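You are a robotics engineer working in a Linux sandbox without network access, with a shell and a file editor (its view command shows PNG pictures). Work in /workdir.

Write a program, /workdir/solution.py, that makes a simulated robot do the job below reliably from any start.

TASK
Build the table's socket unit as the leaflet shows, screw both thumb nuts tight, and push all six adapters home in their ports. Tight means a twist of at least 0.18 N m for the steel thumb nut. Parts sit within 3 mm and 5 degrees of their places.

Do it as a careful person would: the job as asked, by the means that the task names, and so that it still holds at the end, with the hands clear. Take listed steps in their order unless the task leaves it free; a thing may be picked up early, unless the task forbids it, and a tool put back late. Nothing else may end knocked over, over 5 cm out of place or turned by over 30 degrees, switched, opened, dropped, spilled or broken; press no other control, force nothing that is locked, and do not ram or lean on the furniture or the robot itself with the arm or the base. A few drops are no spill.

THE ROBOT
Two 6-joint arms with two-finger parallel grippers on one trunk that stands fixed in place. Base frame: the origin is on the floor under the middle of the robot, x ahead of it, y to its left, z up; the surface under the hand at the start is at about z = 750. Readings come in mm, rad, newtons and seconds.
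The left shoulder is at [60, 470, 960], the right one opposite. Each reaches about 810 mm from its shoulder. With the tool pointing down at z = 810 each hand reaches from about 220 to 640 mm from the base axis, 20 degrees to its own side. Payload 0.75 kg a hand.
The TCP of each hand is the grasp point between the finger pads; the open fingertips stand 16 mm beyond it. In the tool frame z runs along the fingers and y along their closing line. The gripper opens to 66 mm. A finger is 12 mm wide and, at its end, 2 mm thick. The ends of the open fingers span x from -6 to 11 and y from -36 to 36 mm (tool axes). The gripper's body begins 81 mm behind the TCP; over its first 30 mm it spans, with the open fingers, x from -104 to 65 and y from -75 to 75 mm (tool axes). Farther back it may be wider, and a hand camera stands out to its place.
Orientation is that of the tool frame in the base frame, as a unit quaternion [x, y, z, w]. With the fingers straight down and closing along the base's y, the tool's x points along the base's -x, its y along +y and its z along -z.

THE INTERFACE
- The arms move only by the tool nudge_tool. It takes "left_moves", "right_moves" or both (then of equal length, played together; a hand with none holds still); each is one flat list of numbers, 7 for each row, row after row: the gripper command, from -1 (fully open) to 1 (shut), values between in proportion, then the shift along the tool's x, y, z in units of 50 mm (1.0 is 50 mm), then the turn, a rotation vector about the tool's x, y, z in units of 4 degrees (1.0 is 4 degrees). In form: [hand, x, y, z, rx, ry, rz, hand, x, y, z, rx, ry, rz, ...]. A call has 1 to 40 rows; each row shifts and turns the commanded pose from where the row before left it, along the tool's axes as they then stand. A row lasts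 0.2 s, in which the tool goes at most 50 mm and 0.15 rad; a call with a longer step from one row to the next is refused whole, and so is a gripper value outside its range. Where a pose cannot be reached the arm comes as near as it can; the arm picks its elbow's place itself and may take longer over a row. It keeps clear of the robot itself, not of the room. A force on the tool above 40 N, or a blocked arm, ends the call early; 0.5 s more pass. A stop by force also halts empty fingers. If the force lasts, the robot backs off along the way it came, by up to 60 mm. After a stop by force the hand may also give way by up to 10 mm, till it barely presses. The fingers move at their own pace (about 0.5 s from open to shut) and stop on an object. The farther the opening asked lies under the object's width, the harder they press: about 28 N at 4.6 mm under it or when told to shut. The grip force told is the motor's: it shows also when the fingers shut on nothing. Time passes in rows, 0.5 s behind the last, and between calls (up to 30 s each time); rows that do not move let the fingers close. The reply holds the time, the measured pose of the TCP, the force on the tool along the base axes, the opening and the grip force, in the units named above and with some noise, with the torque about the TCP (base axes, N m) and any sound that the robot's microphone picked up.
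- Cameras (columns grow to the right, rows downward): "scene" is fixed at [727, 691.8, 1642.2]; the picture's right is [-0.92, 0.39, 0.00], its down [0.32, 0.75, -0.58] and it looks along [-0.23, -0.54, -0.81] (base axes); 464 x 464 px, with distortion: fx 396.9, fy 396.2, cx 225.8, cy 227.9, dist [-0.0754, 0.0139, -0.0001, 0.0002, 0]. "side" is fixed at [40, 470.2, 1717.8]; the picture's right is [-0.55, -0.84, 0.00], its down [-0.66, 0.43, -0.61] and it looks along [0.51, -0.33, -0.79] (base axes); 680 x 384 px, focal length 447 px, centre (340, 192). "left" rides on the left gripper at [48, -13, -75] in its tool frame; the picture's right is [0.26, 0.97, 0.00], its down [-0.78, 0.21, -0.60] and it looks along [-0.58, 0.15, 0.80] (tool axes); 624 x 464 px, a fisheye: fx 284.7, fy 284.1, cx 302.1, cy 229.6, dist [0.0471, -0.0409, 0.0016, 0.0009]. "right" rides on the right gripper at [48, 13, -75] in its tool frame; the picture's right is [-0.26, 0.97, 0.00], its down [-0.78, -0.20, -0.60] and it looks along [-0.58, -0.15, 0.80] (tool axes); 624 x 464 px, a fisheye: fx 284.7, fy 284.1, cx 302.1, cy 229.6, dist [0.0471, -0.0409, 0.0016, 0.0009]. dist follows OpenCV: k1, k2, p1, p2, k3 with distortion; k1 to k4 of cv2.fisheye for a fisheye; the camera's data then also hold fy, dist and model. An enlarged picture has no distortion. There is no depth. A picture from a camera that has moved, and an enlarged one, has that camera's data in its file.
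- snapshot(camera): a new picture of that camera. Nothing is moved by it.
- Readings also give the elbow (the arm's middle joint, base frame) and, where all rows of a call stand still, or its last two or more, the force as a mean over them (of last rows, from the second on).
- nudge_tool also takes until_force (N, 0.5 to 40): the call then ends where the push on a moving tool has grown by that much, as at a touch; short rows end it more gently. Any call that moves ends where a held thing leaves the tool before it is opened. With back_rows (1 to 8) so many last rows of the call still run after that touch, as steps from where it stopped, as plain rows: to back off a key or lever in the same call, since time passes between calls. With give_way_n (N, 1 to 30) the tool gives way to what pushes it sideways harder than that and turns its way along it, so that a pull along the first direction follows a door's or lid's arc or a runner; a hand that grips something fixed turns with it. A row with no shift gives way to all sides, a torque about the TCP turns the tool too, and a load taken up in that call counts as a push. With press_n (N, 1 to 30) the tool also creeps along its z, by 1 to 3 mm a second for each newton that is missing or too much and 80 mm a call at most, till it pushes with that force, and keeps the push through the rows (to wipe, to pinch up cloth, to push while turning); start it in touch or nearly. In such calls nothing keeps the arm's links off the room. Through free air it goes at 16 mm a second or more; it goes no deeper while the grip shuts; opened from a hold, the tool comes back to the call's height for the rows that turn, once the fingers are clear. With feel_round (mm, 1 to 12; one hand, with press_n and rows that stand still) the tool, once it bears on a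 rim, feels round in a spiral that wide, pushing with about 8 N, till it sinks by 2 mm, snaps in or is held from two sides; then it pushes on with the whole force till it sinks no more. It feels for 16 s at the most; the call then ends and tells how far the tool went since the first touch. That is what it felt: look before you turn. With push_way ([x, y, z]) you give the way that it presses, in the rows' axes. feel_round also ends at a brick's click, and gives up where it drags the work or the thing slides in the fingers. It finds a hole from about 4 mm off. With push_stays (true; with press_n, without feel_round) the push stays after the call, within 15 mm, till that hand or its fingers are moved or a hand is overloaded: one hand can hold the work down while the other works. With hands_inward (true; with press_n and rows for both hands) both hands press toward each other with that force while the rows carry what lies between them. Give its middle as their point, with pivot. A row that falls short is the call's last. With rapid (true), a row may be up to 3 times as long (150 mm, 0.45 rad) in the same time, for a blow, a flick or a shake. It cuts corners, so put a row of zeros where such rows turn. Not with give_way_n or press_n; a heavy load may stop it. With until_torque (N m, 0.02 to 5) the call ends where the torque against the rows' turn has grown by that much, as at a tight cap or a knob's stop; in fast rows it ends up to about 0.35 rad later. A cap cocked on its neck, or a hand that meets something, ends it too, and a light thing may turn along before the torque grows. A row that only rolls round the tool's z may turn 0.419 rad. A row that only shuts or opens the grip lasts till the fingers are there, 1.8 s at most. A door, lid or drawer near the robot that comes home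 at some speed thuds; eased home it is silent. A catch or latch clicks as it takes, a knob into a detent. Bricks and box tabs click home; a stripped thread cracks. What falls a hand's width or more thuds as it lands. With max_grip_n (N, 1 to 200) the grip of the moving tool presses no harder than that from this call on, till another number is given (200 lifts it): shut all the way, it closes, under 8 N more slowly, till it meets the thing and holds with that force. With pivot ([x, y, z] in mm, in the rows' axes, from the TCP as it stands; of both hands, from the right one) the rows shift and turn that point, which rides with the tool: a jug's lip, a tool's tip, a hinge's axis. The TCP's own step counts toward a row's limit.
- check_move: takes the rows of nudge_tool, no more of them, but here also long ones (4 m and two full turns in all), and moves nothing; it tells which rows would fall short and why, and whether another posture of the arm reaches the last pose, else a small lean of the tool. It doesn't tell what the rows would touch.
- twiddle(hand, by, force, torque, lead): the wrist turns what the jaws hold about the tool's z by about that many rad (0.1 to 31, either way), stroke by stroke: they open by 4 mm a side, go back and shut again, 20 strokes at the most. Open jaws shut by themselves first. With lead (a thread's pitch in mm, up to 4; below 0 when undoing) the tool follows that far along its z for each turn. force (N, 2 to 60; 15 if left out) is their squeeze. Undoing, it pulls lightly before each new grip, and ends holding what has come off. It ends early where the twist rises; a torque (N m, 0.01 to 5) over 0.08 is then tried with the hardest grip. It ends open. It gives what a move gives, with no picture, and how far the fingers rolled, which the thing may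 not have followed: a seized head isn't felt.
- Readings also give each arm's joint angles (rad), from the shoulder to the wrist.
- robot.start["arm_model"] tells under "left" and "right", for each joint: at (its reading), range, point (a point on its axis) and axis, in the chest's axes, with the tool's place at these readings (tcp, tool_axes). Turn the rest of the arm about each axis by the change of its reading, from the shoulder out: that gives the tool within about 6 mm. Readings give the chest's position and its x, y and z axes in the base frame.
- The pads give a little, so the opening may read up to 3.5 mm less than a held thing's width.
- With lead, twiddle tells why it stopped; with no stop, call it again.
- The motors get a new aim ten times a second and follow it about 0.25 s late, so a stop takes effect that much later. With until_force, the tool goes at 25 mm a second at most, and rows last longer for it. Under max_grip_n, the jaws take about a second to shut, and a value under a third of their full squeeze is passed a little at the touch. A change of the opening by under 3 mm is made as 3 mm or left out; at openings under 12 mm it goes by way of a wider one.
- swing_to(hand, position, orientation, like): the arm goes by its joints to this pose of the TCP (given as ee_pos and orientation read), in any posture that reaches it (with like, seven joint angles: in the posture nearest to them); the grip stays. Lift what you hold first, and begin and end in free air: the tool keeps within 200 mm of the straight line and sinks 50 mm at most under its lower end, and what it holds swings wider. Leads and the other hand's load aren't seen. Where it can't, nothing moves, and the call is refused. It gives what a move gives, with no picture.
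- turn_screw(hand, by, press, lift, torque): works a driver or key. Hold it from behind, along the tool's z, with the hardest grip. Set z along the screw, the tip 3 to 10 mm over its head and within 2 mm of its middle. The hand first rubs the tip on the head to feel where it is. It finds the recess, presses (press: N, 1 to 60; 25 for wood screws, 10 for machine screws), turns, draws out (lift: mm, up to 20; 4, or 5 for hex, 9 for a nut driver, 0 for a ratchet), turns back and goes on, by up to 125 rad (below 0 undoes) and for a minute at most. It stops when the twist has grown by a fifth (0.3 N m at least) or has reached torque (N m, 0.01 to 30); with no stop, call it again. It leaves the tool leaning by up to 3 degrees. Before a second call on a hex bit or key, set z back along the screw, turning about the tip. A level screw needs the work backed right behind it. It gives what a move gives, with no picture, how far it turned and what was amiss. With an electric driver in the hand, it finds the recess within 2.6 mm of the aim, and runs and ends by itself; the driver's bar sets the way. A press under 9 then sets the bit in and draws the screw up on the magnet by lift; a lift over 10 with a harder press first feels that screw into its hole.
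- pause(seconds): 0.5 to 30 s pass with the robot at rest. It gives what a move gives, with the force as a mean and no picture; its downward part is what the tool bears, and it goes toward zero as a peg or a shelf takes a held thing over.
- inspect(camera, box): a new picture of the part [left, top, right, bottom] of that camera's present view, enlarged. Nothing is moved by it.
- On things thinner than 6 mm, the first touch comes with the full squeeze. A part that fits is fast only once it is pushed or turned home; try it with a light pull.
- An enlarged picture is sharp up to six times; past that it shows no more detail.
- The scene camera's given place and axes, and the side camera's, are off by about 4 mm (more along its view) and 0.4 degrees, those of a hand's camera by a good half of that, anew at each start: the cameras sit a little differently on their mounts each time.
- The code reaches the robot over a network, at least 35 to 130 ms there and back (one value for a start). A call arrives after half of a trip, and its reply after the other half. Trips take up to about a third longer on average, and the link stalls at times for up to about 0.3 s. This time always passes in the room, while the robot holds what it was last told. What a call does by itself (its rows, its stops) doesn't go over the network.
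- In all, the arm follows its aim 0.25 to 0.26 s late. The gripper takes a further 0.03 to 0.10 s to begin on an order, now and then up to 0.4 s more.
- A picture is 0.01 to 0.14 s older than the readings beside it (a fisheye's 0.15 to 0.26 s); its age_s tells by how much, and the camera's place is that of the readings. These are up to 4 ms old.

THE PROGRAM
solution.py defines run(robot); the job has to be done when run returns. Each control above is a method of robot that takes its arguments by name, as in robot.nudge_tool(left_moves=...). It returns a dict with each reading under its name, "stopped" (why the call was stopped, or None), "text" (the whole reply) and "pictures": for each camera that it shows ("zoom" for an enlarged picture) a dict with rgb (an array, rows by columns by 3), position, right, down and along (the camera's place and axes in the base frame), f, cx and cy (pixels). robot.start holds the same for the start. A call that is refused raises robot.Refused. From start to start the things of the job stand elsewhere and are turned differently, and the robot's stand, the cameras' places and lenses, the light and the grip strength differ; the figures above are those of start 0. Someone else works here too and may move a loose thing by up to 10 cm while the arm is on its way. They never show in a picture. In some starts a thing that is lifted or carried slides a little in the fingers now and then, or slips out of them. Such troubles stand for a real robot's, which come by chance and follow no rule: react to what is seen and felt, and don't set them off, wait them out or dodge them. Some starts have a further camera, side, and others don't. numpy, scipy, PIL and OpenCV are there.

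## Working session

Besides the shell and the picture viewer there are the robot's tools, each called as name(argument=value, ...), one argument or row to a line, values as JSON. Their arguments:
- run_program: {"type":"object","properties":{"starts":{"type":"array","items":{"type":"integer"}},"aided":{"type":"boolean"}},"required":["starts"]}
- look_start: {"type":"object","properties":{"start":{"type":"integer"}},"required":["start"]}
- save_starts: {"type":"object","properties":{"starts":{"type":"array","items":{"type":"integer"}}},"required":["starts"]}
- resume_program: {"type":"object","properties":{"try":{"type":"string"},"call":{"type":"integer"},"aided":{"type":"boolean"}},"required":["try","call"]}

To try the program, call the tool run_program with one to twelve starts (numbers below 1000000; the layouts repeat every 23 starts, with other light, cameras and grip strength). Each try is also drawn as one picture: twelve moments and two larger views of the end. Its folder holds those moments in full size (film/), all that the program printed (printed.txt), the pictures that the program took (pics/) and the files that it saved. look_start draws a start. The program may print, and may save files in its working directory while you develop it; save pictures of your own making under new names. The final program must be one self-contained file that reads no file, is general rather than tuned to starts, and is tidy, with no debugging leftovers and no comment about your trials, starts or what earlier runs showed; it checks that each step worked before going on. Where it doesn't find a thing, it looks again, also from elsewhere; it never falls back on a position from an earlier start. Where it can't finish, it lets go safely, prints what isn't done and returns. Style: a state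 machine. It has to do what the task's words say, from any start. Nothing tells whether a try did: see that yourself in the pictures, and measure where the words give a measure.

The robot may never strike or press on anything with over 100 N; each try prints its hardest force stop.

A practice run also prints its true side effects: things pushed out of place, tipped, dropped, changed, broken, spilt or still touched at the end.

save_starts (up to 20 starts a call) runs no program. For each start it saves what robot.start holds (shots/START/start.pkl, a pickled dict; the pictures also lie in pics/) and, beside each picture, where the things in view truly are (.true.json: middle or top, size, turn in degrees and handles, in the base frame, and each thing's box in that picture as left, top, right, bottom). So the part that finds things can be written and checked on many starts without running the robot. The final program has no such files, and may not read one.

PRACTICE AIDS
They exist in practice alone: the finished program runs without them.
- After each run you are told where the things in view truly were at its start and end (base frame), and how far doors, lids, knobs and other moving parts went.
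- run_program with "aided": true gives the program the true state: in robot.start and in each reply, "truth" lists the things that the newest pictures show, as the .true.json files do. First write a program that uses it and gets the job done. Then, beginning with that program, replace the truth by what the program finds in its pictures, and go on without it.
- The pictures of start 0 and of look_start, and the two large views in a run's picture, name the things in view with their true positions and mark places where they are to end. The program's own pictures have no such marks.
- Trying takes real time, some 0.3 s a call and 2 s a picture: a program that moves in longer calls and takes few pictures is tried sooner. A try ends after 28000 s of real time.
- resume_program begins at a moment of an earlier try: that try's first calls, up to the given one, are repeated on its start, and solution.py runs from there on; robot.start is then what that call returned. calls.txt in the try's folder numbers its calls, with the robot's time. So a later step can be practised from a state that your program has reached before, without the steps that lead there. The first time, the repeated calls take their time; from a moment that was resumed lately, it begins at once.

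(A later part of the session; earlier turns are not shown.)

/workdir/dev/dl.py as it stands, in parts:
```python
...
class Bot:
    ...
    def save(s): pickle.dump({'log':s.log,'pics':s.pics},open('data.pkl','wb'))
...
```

View /tmp/f155_sel.png

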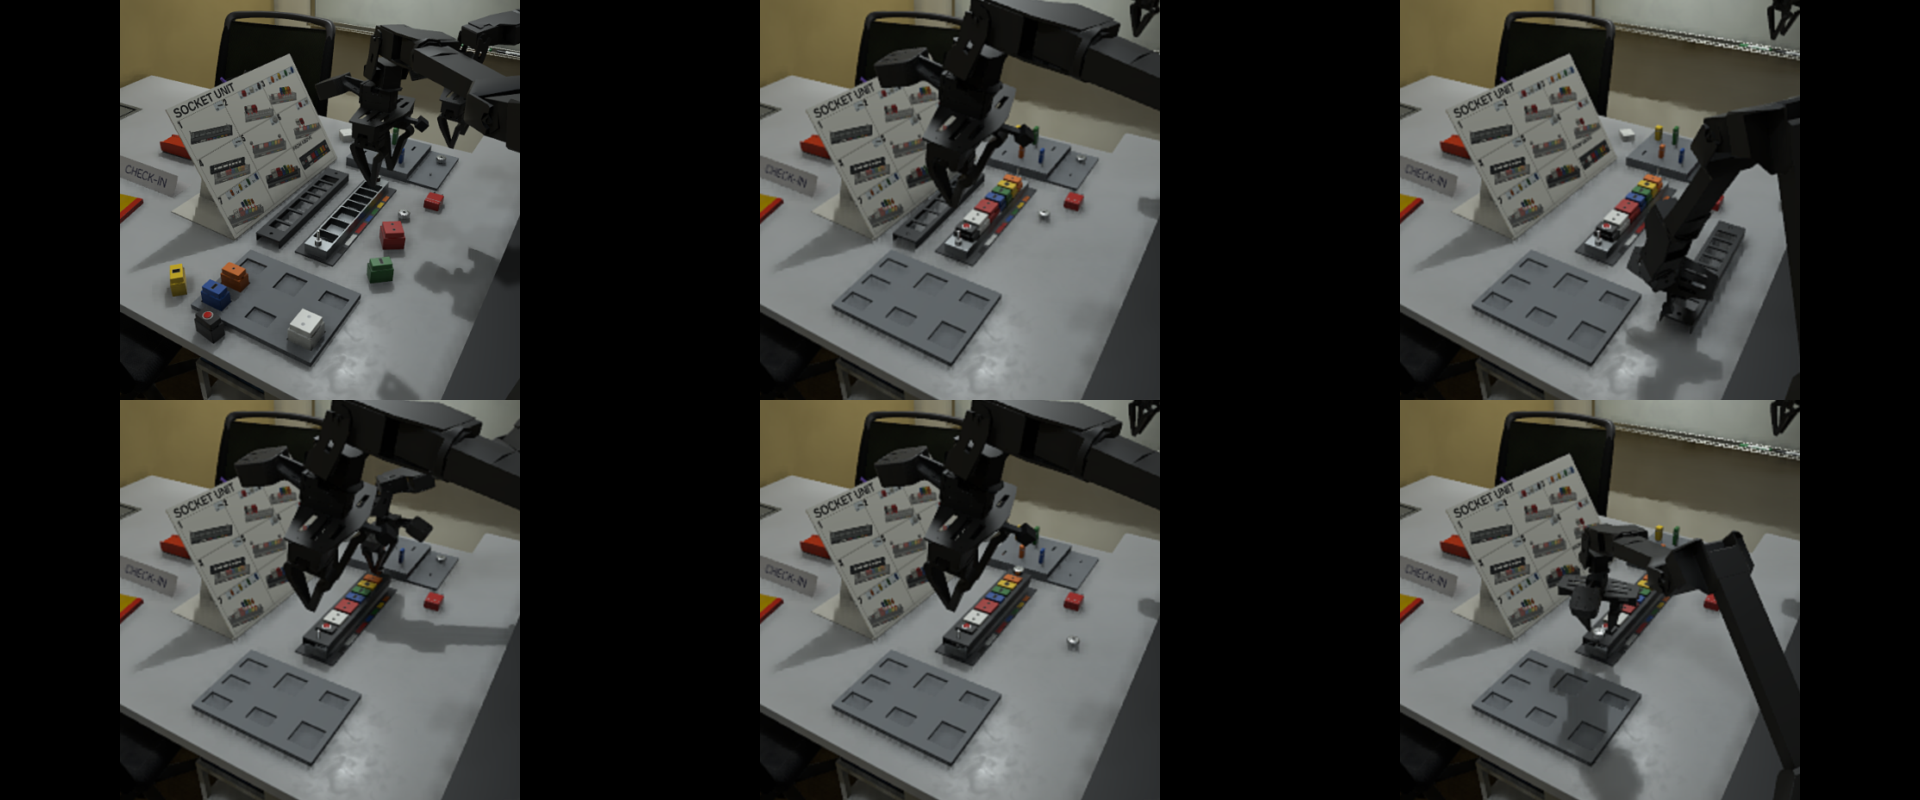

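```bash
cd /workdir; grep -n -E "^class |^def |^    def " solution.py | sed -n 1,400p | awk -F: '$1>1500' | head -150
```

```text
1517:def ways_in_and_out(tools):
1524:def finger_room(obstacles, own, tool, width, leaving=False):
1540:def own_obstacle(part, pose):
1544:class Stance:
1547:    def __init__(self, arm, grasps, pose, obstacles, own, seated=False, extra=0.0, spare=0.0):
1560:    def check(self, index):
1571:def still_possible(arm, grasp, pose, obstacles, own, seated=False):
1578:def distrust(part, grasp):
1585:def twisted_poses(part):
1600:def plan_carries(part, arms, goals, spots, obstacles, held=None):
1607:    def place(pose, true_pose, **options):
1610:    def table(places):
1674:def not_sunk(picture, part, pose):
1682:class Trouble(Exception):
1685:    def __init__(self, text, weight=1):
1690:class Bench:
1693:    def __init__(self, robot):
1702:    def housing(self):
1705:    def part(self, colour, kind):
1708:    def lying(self, *skip):
1712:    def fixed_boxes(self):
1715:    def known(self, *skip):
1718:    def obstacles(self, *skip, more=()):
1722:    def solids(self, *skip):
1728:    def hold(arm):
1732:    def balls(self, arm):
1739:    def travel(self, arm, goal, rest=1):
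1746:    def swing(self, arm, joints, rest):
1759:    def spots(self, part, aside=False):
1775:    def neighbours(self, part, pose, reach):
1782:    def fit_housing(self, picture, least=0.6, widely=False):
1798:    def fit_housing_at(self, picture, guess, doubt):
1805:    def fit_afresh(self, picture, widely=False):
1816:    def housing_may_have_slid(self, degrees, mm):
1819:    def learn_housing(self, picture, fit):
1825:    def fit_part(self, picture, part, poses, reach, degrees=(1.0, 1.0, 4.0), depth=3.0, most=3, fine=False):
1837:    def fit_askew(self, picture, part, level_fit):
1848:    def fit_heights(self, picture, part, level_fit):
1857:    def look_again(self, arm, part):
1878:    def fit_load(self, picture, others=()):
1913:    def load_solids(picture):
1926:def tone_map(rgb, tone):
1937:def local_mean(values, weights, sigma):
1942:def patches(view, colour, radius, free, bare, most):
1969:def unexplained(view, boxes, things):
1978:def body_points(part, pose):
1983:def looks_like(picture, part, pose, solids):
1985:    def colours_at(points):
1999:def lacks_port(picture, part, pose, solids):
2007:def gleams(picture, point):
2013:def believable(picture, part, fit, solids):
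2024:def enough_support(part, rank, raised, surveyed):
2034:class Lookout(Bench):
2039:    def go_to_view(self, arm, poses, costs):
2048:    def look_down_on(self, arm, point):
2052:    def find_housing(self, arm):
2065:    def find_housing_again(self, arm):
2074:    def calibrate(self, arm):
2093:    def overviews(self, arm, cells):
2110:    def look_for(self, parts, near, most):
2132:    def search_view(self, arm, most):
2143:    def promising_spots(self, view, part, most):
2161:    def missing(self):
2164:    def identify(self, arm, spot, parts):
2174:    def recognise(self, picture, spot, parts):
2192:    def height_of_things(self, spot, eye):
2199:    def fit_lying(self, picture, part, poses, leaning):
2206:    def go_near(self, part):
2221:    def in_plain_view(self, arm, part):
2232:    def in_reach_of_view(arm, part):
2235:    def confirm(self):
2251:    def find(self, parts, near=None):
2257:    def survey(self):
2272:def entry_height(part):
2279:def planning_height(part):
2284:def held_crosswise(part, grasp, opening):
2292:class Hands(Lookout):
2295:    def take(self, step):
2332:    def reach_round(self, arm, tool, play):
2342:    def check_hold(self, arm):
2352:    def look_at_load(self, arm, others=()):
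2363:    def held_grasp(self, arm):
2370:    def let_go(self, arm, pose):
2380:    def back_off(self, arm):
2384:    def withdraw(self, arm):
2397:    def put_away(self, arm):
2415:    def lay_down(self, arm, spot):
2424:    def tool_over(self, arm, seat, height):
2427:    def offset(self, arm, seat):
2432:    def sight_seat(self, arm, own_seat):
2438:    def push(self, arm, seat, height, newtons):
2444:    def sink(self, arm, seat, newtons):
2453:    def feel(self, arm, seat):
2459:    def aim_for(self, arm, seat):
2464:    def start_in(self, arm, own_seat):
2494:    def insert(self, arm, own_seat):
2526:    def is_in_place(self, arm, part):
2542:    def height_in_seat(self, picture, part, seat, most):
2560:    def find_in_seat(self, part):
2573:    def press_home(self, plug):
2600:    def best_tool(self, tools, balls, obstacles):
2618:def twist_felt(arm):
2623:class Fitter(Hands):
2626:    def __init__(self, robot):
2630:    def stroke_for(self, nut):
2652:    def come_over(self, arm, own_tools, height):
2661:    def grip_nut(self, arm, tool, way_there):
2672:    def run_down(self, arm, tools):
2678:    def pull_tight(self, arm, tools, friction):
2695:    def tighten(self, nut):
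2738:class Job:
2743:    def __init__(self, robot):
2751:    def run(self):
2758:    def note(self, trouble):
2764:    def holder(self):
2767:    def calibrate(self):
2774:    def survey(self):
2778:    def choose(self):
2789:    def find(self):
2798:    def plan(self):
2819:    def candidates(self):
2827:    def carries(self, part, arm):
2834:    def take(self):
2839:    def lay_down(self):
2849:    def put_away(self):
2854:    def insert(self):
2861:    def check(self):
2875:    def doubt_place(self, part):
2884:    def tighten(self):
2888:    def press_home(self):
2895:    def review(self):
2904:    def recover(self):
2914:    def find_housing(self):
2919:    def give_up(self):
2926:    def finish(self):
2932:    def report(self):
2941:def run(robot):
```

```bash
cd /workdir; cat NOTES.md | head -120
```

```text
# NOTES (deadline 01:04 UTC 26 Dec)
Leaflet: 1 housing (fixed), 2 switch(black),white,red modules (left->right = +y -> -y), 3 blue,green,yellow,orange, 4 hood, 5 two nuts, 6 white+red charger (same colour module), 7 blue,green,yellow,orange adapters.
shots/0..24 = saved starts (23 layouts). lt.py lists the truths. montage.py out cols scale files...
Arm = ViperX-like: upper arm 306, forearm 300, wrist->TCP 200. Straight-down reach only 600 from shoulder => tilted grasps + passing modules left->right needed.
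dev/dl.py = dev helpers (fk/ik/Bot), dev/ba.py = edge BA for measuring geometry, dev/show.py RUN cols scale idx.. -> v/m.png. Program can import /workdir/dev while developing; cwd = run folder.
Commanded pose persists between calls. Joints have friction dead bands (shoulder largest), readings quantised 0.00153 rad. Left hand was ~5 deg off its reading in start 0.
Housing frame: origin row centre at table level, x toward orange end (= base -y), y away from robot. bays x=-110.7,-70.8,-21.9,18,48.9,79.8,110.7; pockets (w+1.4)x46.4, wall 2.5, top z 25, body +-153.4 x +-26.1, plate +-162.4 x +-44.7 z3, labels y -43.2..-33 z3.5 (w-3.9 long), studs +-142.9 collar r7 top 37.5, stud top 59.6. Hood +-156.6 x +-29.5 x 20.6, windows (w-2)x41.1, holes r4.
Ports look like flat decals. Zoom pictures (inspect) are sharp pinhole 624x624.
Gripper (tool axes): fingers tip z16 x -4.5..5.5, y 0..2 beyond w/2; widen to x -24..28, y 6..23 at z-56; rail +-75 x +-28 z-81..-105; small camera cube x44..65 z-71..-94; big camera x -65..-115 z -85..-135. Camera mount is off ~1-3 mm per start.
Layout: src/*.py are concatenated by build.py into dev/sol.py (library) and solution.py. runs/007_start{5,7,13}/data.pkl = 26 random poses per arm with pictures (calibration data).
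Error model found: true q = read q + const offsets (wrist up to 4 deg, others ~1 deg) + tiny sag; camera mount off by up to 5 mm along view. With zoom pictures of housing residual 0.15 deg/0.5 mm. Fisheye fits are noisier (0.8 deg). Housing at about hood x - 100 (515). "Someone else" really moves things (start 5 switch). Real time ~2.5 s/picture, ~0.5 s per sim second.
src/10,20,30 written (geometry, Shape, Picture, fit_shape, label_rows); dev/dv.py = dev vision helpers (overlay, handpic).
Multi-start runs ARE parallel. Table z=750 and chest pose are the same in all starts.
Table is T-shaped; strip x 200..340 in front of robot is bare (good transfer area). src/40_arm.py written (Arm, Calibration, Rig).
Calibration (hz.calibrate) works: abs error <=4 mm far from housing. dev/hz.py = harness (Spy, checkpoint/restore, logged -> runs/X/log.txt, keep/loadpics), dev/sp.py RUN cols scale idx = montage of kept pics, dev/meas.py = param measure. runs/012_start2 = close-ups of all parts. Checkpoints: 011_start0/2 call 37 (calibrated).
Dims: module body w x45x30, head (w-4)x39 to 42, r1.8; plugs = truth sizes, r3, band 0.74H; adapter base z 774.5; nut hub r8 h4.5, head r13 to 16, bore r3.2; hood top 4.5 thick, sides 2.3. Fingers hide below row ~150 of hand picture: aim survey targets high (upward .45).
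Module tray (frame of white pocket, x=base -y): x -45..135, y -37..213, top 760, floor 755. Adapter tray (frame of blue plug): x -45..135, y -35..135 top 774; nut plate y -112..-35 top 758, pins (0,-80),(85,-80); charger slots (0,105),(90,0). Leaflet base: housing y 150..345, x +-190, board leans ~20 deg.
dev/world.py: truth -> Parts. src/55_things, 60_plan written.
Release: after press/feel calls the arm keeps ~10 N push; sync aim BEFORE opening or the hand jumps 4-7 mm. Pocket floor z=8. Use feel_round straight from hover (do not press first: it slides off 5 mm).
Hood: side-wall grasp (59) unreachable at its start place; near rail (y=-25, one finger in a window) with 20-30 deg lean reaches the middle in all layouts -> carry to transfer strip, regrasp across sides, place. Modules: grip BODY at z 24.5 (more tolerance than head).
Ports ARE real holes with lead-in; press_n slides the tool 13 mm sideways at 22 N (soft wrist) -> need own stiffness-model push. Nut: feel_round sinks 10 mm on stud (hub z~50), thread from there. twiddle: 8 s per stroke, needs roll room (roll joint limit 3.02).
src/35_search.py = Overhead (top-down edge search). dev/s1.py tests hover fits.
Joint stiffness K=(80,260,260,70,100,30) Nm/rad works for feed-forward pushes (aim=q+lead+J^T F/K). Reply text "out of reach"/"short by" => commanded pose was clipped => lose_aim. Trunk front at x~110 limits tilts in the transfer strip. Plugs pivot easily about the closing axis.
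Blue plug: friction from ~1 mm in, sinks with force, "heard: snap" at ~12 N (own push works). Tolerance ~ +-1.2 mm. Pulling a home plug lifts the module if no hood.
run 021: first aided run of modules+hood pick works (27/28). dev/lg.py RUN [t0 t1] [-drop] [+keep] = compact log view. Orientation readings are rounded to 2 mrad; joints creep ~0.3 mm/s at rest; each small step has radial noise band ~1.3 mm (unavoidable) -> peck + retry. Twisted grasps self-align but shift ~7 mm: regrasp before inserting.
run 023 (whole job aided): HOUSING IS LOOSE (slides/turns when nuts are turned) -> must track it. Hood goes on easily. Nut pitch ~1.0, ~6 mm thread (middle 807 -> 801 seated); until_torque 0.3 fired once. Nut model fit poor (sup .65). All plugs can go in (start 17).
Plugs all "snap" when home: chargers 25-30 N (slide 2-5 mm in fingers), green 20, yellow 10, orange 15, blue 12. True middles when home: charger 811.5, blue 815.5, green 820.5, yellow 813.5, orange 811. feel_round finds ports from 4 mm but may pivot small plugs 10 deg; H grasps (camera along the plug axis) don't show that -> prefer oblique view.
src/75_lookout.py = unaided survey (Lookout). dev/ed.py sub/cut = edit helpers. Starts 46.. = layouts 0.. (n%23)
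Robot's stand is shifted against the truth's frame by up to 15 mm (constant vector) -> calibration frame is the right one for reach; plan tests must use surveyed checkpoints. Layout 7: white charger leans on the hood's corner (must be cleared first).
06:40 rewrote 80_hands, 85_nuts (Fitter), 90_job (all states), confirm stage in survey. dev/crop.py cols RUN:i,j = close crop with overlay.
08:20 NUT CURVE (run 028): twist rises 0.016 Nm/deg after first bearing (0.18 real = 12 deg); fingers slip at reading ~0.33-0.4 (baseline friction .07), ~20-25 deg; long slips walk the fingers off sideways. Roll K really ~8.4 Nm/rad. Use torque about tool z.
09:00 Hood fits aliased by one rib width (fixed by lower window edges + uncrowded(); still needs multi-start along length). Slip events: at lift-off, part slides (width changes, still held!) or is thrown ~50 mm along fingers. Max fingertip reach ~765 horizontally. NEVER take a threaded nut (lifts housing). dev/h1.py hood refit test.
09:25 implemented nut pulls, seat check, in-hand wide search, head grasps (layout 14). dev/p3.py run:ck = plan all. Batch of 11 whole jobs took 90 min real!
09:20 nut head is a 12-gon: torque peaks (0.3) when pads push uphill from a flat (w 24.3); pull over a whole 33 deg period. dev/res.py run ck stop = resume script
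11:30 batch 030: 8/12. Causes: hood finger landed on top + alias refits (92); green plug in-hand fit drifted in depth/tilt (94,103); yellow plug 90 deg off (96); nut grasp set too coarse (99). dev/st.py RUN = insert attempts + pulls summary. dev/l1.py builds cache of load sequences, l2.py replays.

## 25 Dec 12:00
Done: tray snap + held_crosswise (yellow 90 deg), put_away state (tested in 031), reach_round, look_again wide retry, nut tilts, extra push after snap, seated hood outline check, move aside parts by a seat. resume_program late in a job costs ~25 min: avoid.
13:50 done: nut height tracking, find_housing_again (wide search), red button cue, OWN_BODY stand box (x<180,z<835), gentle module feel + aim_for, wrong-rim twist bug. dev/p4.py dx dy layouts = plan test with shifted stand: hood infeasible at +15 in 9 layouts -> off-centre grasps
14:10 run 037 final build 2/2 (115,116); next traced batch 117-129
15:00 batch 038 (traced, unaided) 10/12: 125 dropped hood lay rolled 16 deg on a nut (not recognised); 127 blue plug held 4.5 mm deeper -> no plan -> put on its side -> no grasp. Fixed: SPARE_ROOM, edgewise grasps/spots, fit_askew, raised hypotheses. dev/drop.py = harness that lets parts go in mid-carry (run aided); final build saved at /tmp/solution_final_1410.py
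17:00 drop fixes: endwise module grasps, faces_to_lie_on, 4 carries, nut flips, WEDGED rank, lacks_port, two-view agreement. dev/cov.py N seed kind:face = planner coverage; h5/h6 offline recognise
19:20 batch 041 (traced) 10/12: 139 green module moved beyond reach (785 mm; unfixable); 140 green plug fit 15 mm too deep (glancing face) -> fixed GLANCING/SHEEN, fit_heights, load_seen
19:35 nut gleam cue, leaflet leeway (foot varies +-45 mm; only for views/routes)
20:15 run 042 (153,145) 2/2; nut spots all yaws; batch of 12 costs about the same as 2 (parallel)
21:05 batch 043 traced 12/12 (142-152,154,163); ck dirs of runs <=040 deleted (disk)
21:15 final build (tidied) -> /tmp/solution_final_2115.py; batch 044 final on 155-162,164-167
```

```bash
cd /workdir; python3 - <<'E'
from PIL import Image, ImageDraw
import glob,os,re
d='runs/044_start155'
L=[l.split() for l in open(d+'/calls.txt')]
shots=[(int(l[0]),float(l[1])) for l in L if l[3] in('inspect','snapshot')]
pics=sorted([f for f in glob.glob(d+'/pics/*.png') if not os.path.basename(f).startswith('000_')],key=lambda f:int(os.path.basename(f).split('_')[0]))
print(len(shots),len(pics))
sel=[(s,p) for s,p in zip(shots,pics) if 1150<s[1]<1420]
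print([(s,os.path.basename(p)) for s,p in sel])
n=len(sel); cols=7; sz=270
S=Image.new('RGB',(cols*sz,((n+cols-1)//cols)*sz))
for i,(s,p) in enumerate(sel):
    im=Image.open(p).convert('RGB').resize((sz,sz)); ImageDraw.Draw(im).text((4,4),f'{s[1]:.0f}s',fill=(255,255,0))
    S.paste(im,((i%cols)*sz,(i//cols)*sz))
S.save('/tmp/n155.png')
ds=sorted(glob.glob('runs/044_start*'))
S=Image.new('RGB',(4*440,3*440))
for i,d in enumerate(ds):
    im=Image.open(sorted(glob.glob(d+'/film/*.png'))[-1]).convert('RGB').crop((120,0,520,400)).resize((440,440),Image.LANCZOS)
    ImageDraw.Draw(im).text((4,4),d[-3:],fill=(255,255,0))
    S.paste(im,((i%4)*440,(i//4)*440))
S.save('/tmp/ends044.png')
E
```

```text
275 275
[((656, 1205.2), '712_zoom.png'), ((685, 1240.1), '742_zoom.png'), ((686, 1240.3), '743_zoom.png'), ((688, 1260.3), '745_zoom.png'), ((695, 1268.1), '752_zoom.png'), ((697, 1279.6), '754_zoom.png'), ((706, 1298.8), '764_zoom.png'), ((713, 1306.6), '771_zoom.png'), ((715, 1309.2), '773_zoom.png'), ((718, 1312.0), '776_zoom.png'), ((719, 1312.1), '777_zoom.png'), ((727, 1321.9), '785_zoom.png'), ((728, 1322.0), '786_zoom.png'), ((733, 1327.0), '791_zoom.png'), ((734, 1327.1), '792_zoom.png'), ((736, 1333.9), '794_zoom.png')]
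```

View /tmp/n155.png

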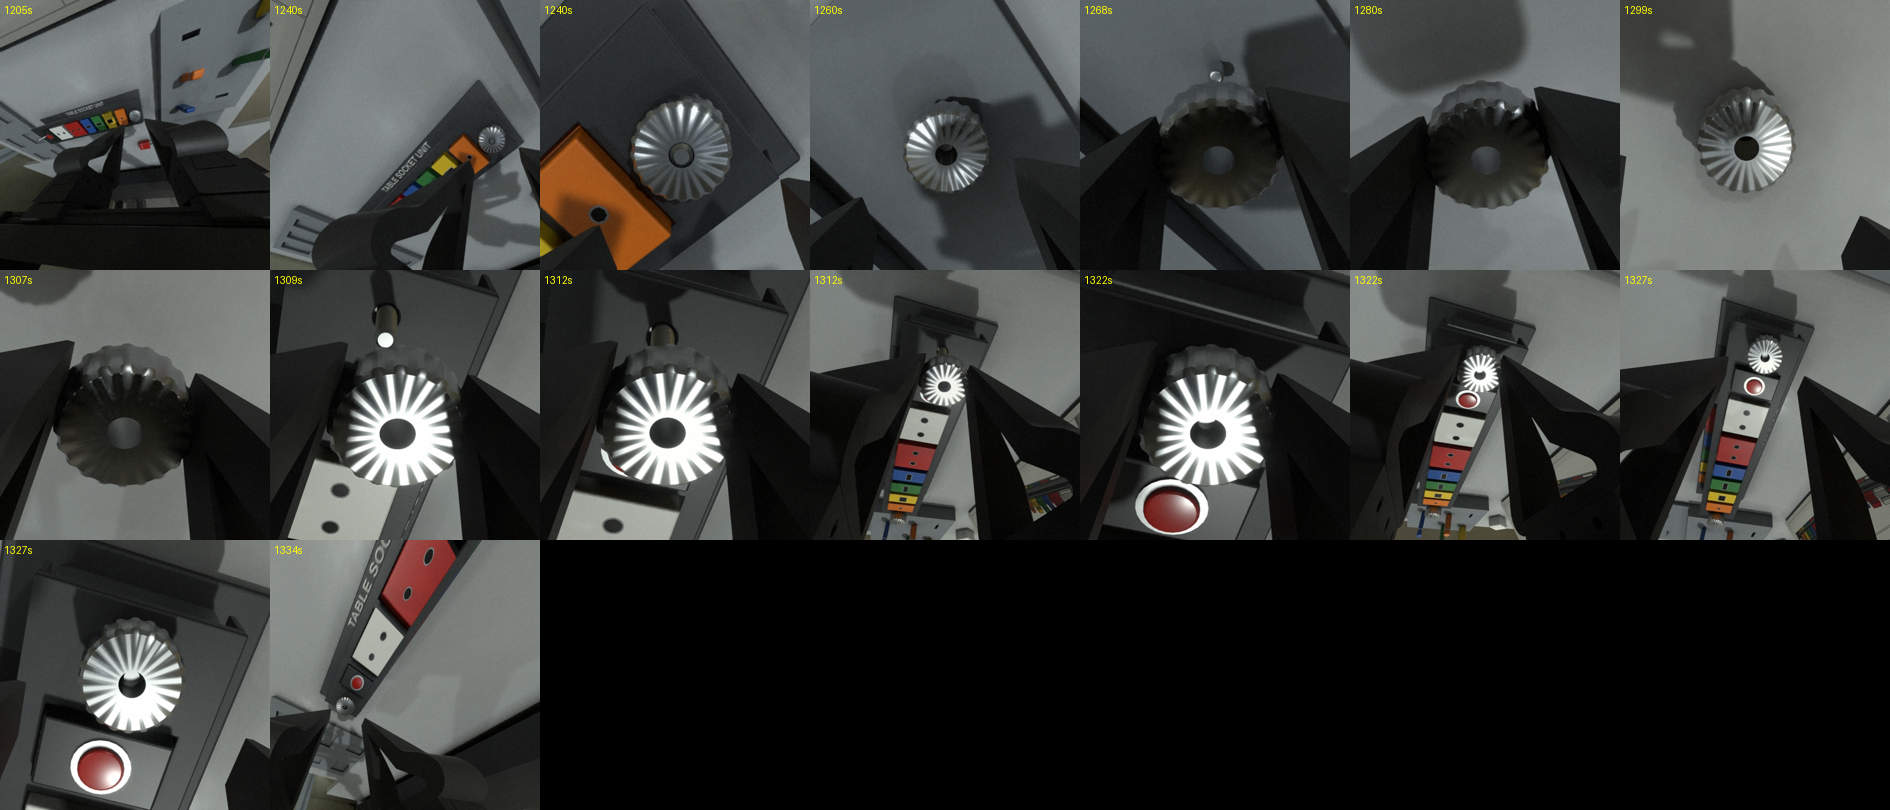

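View /tmp/ends044.png

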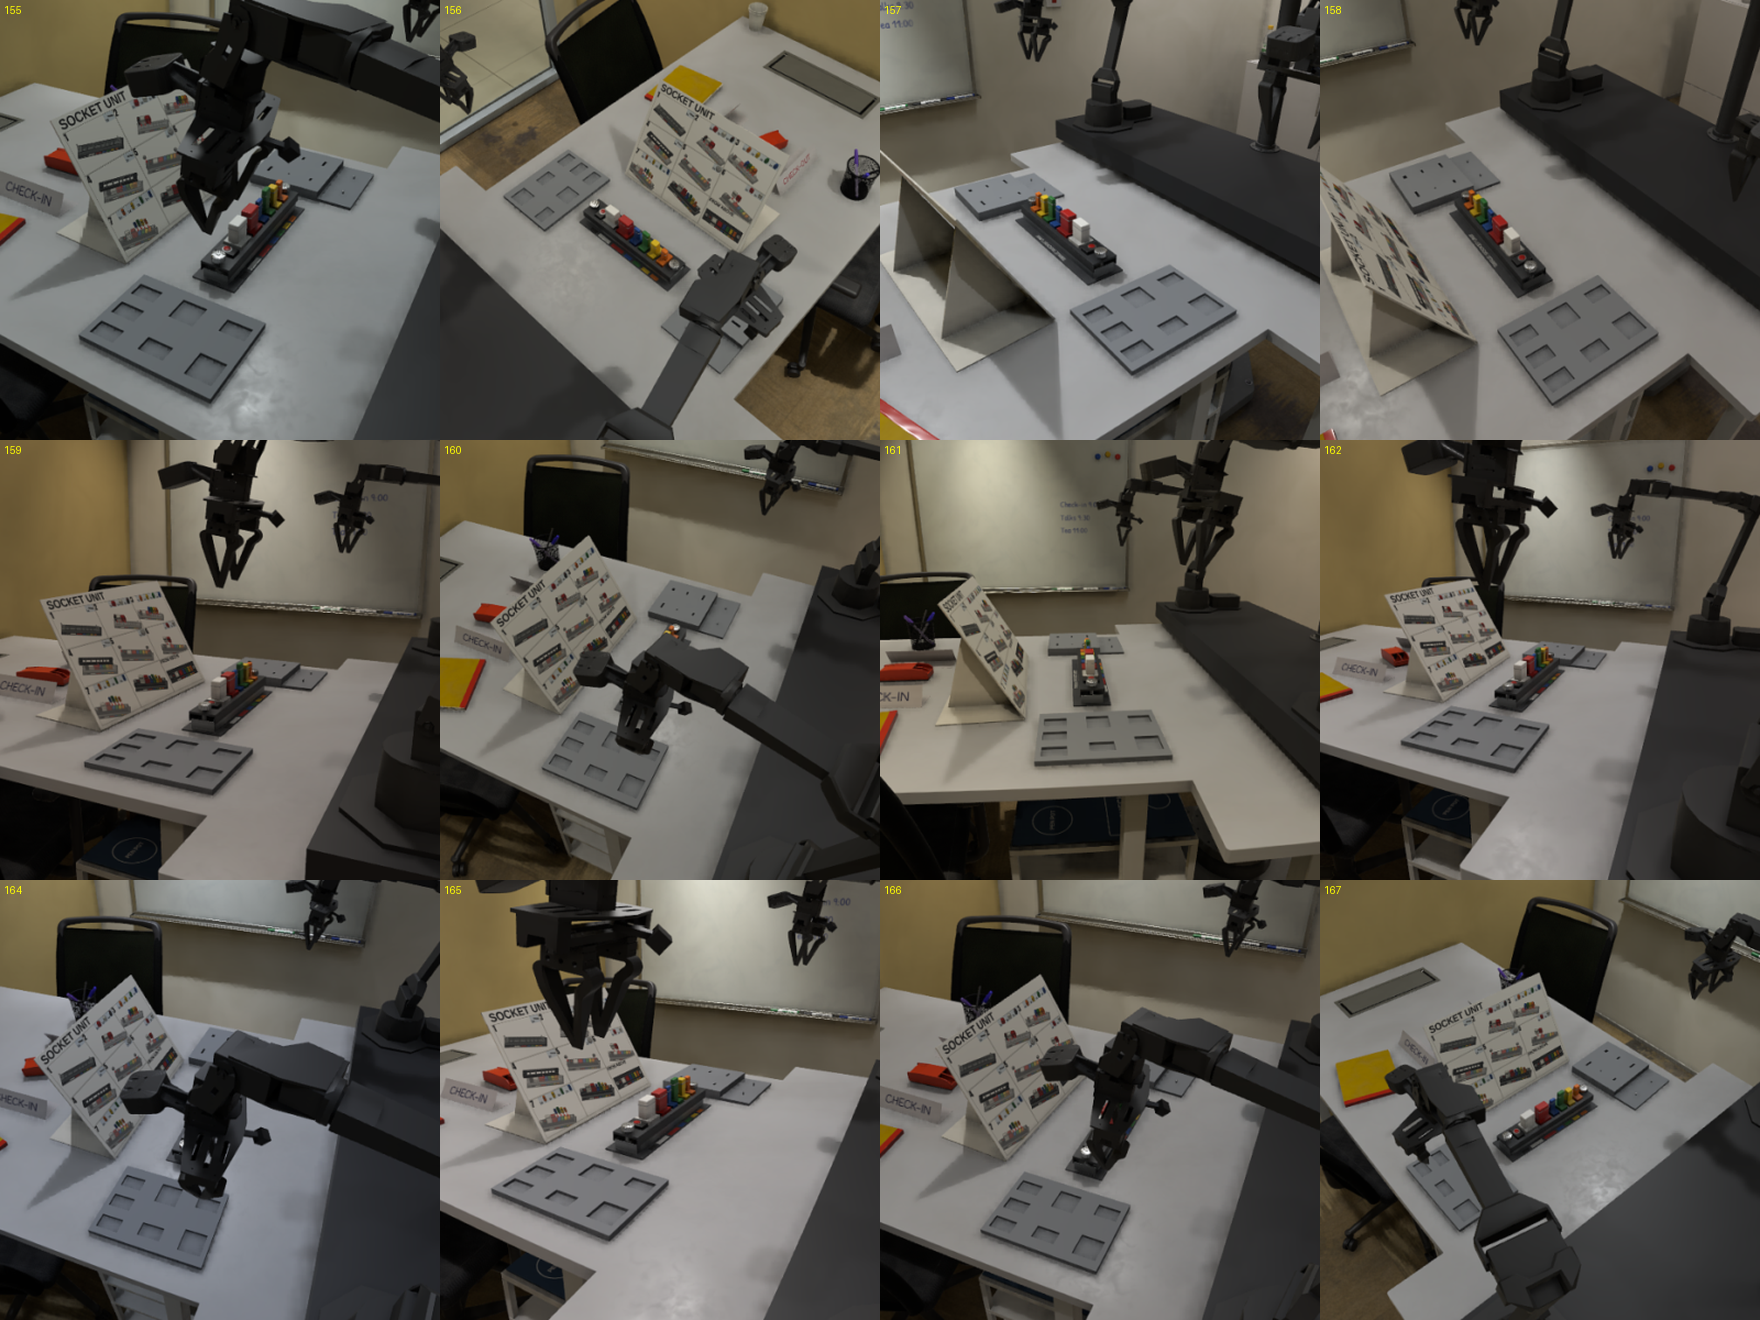

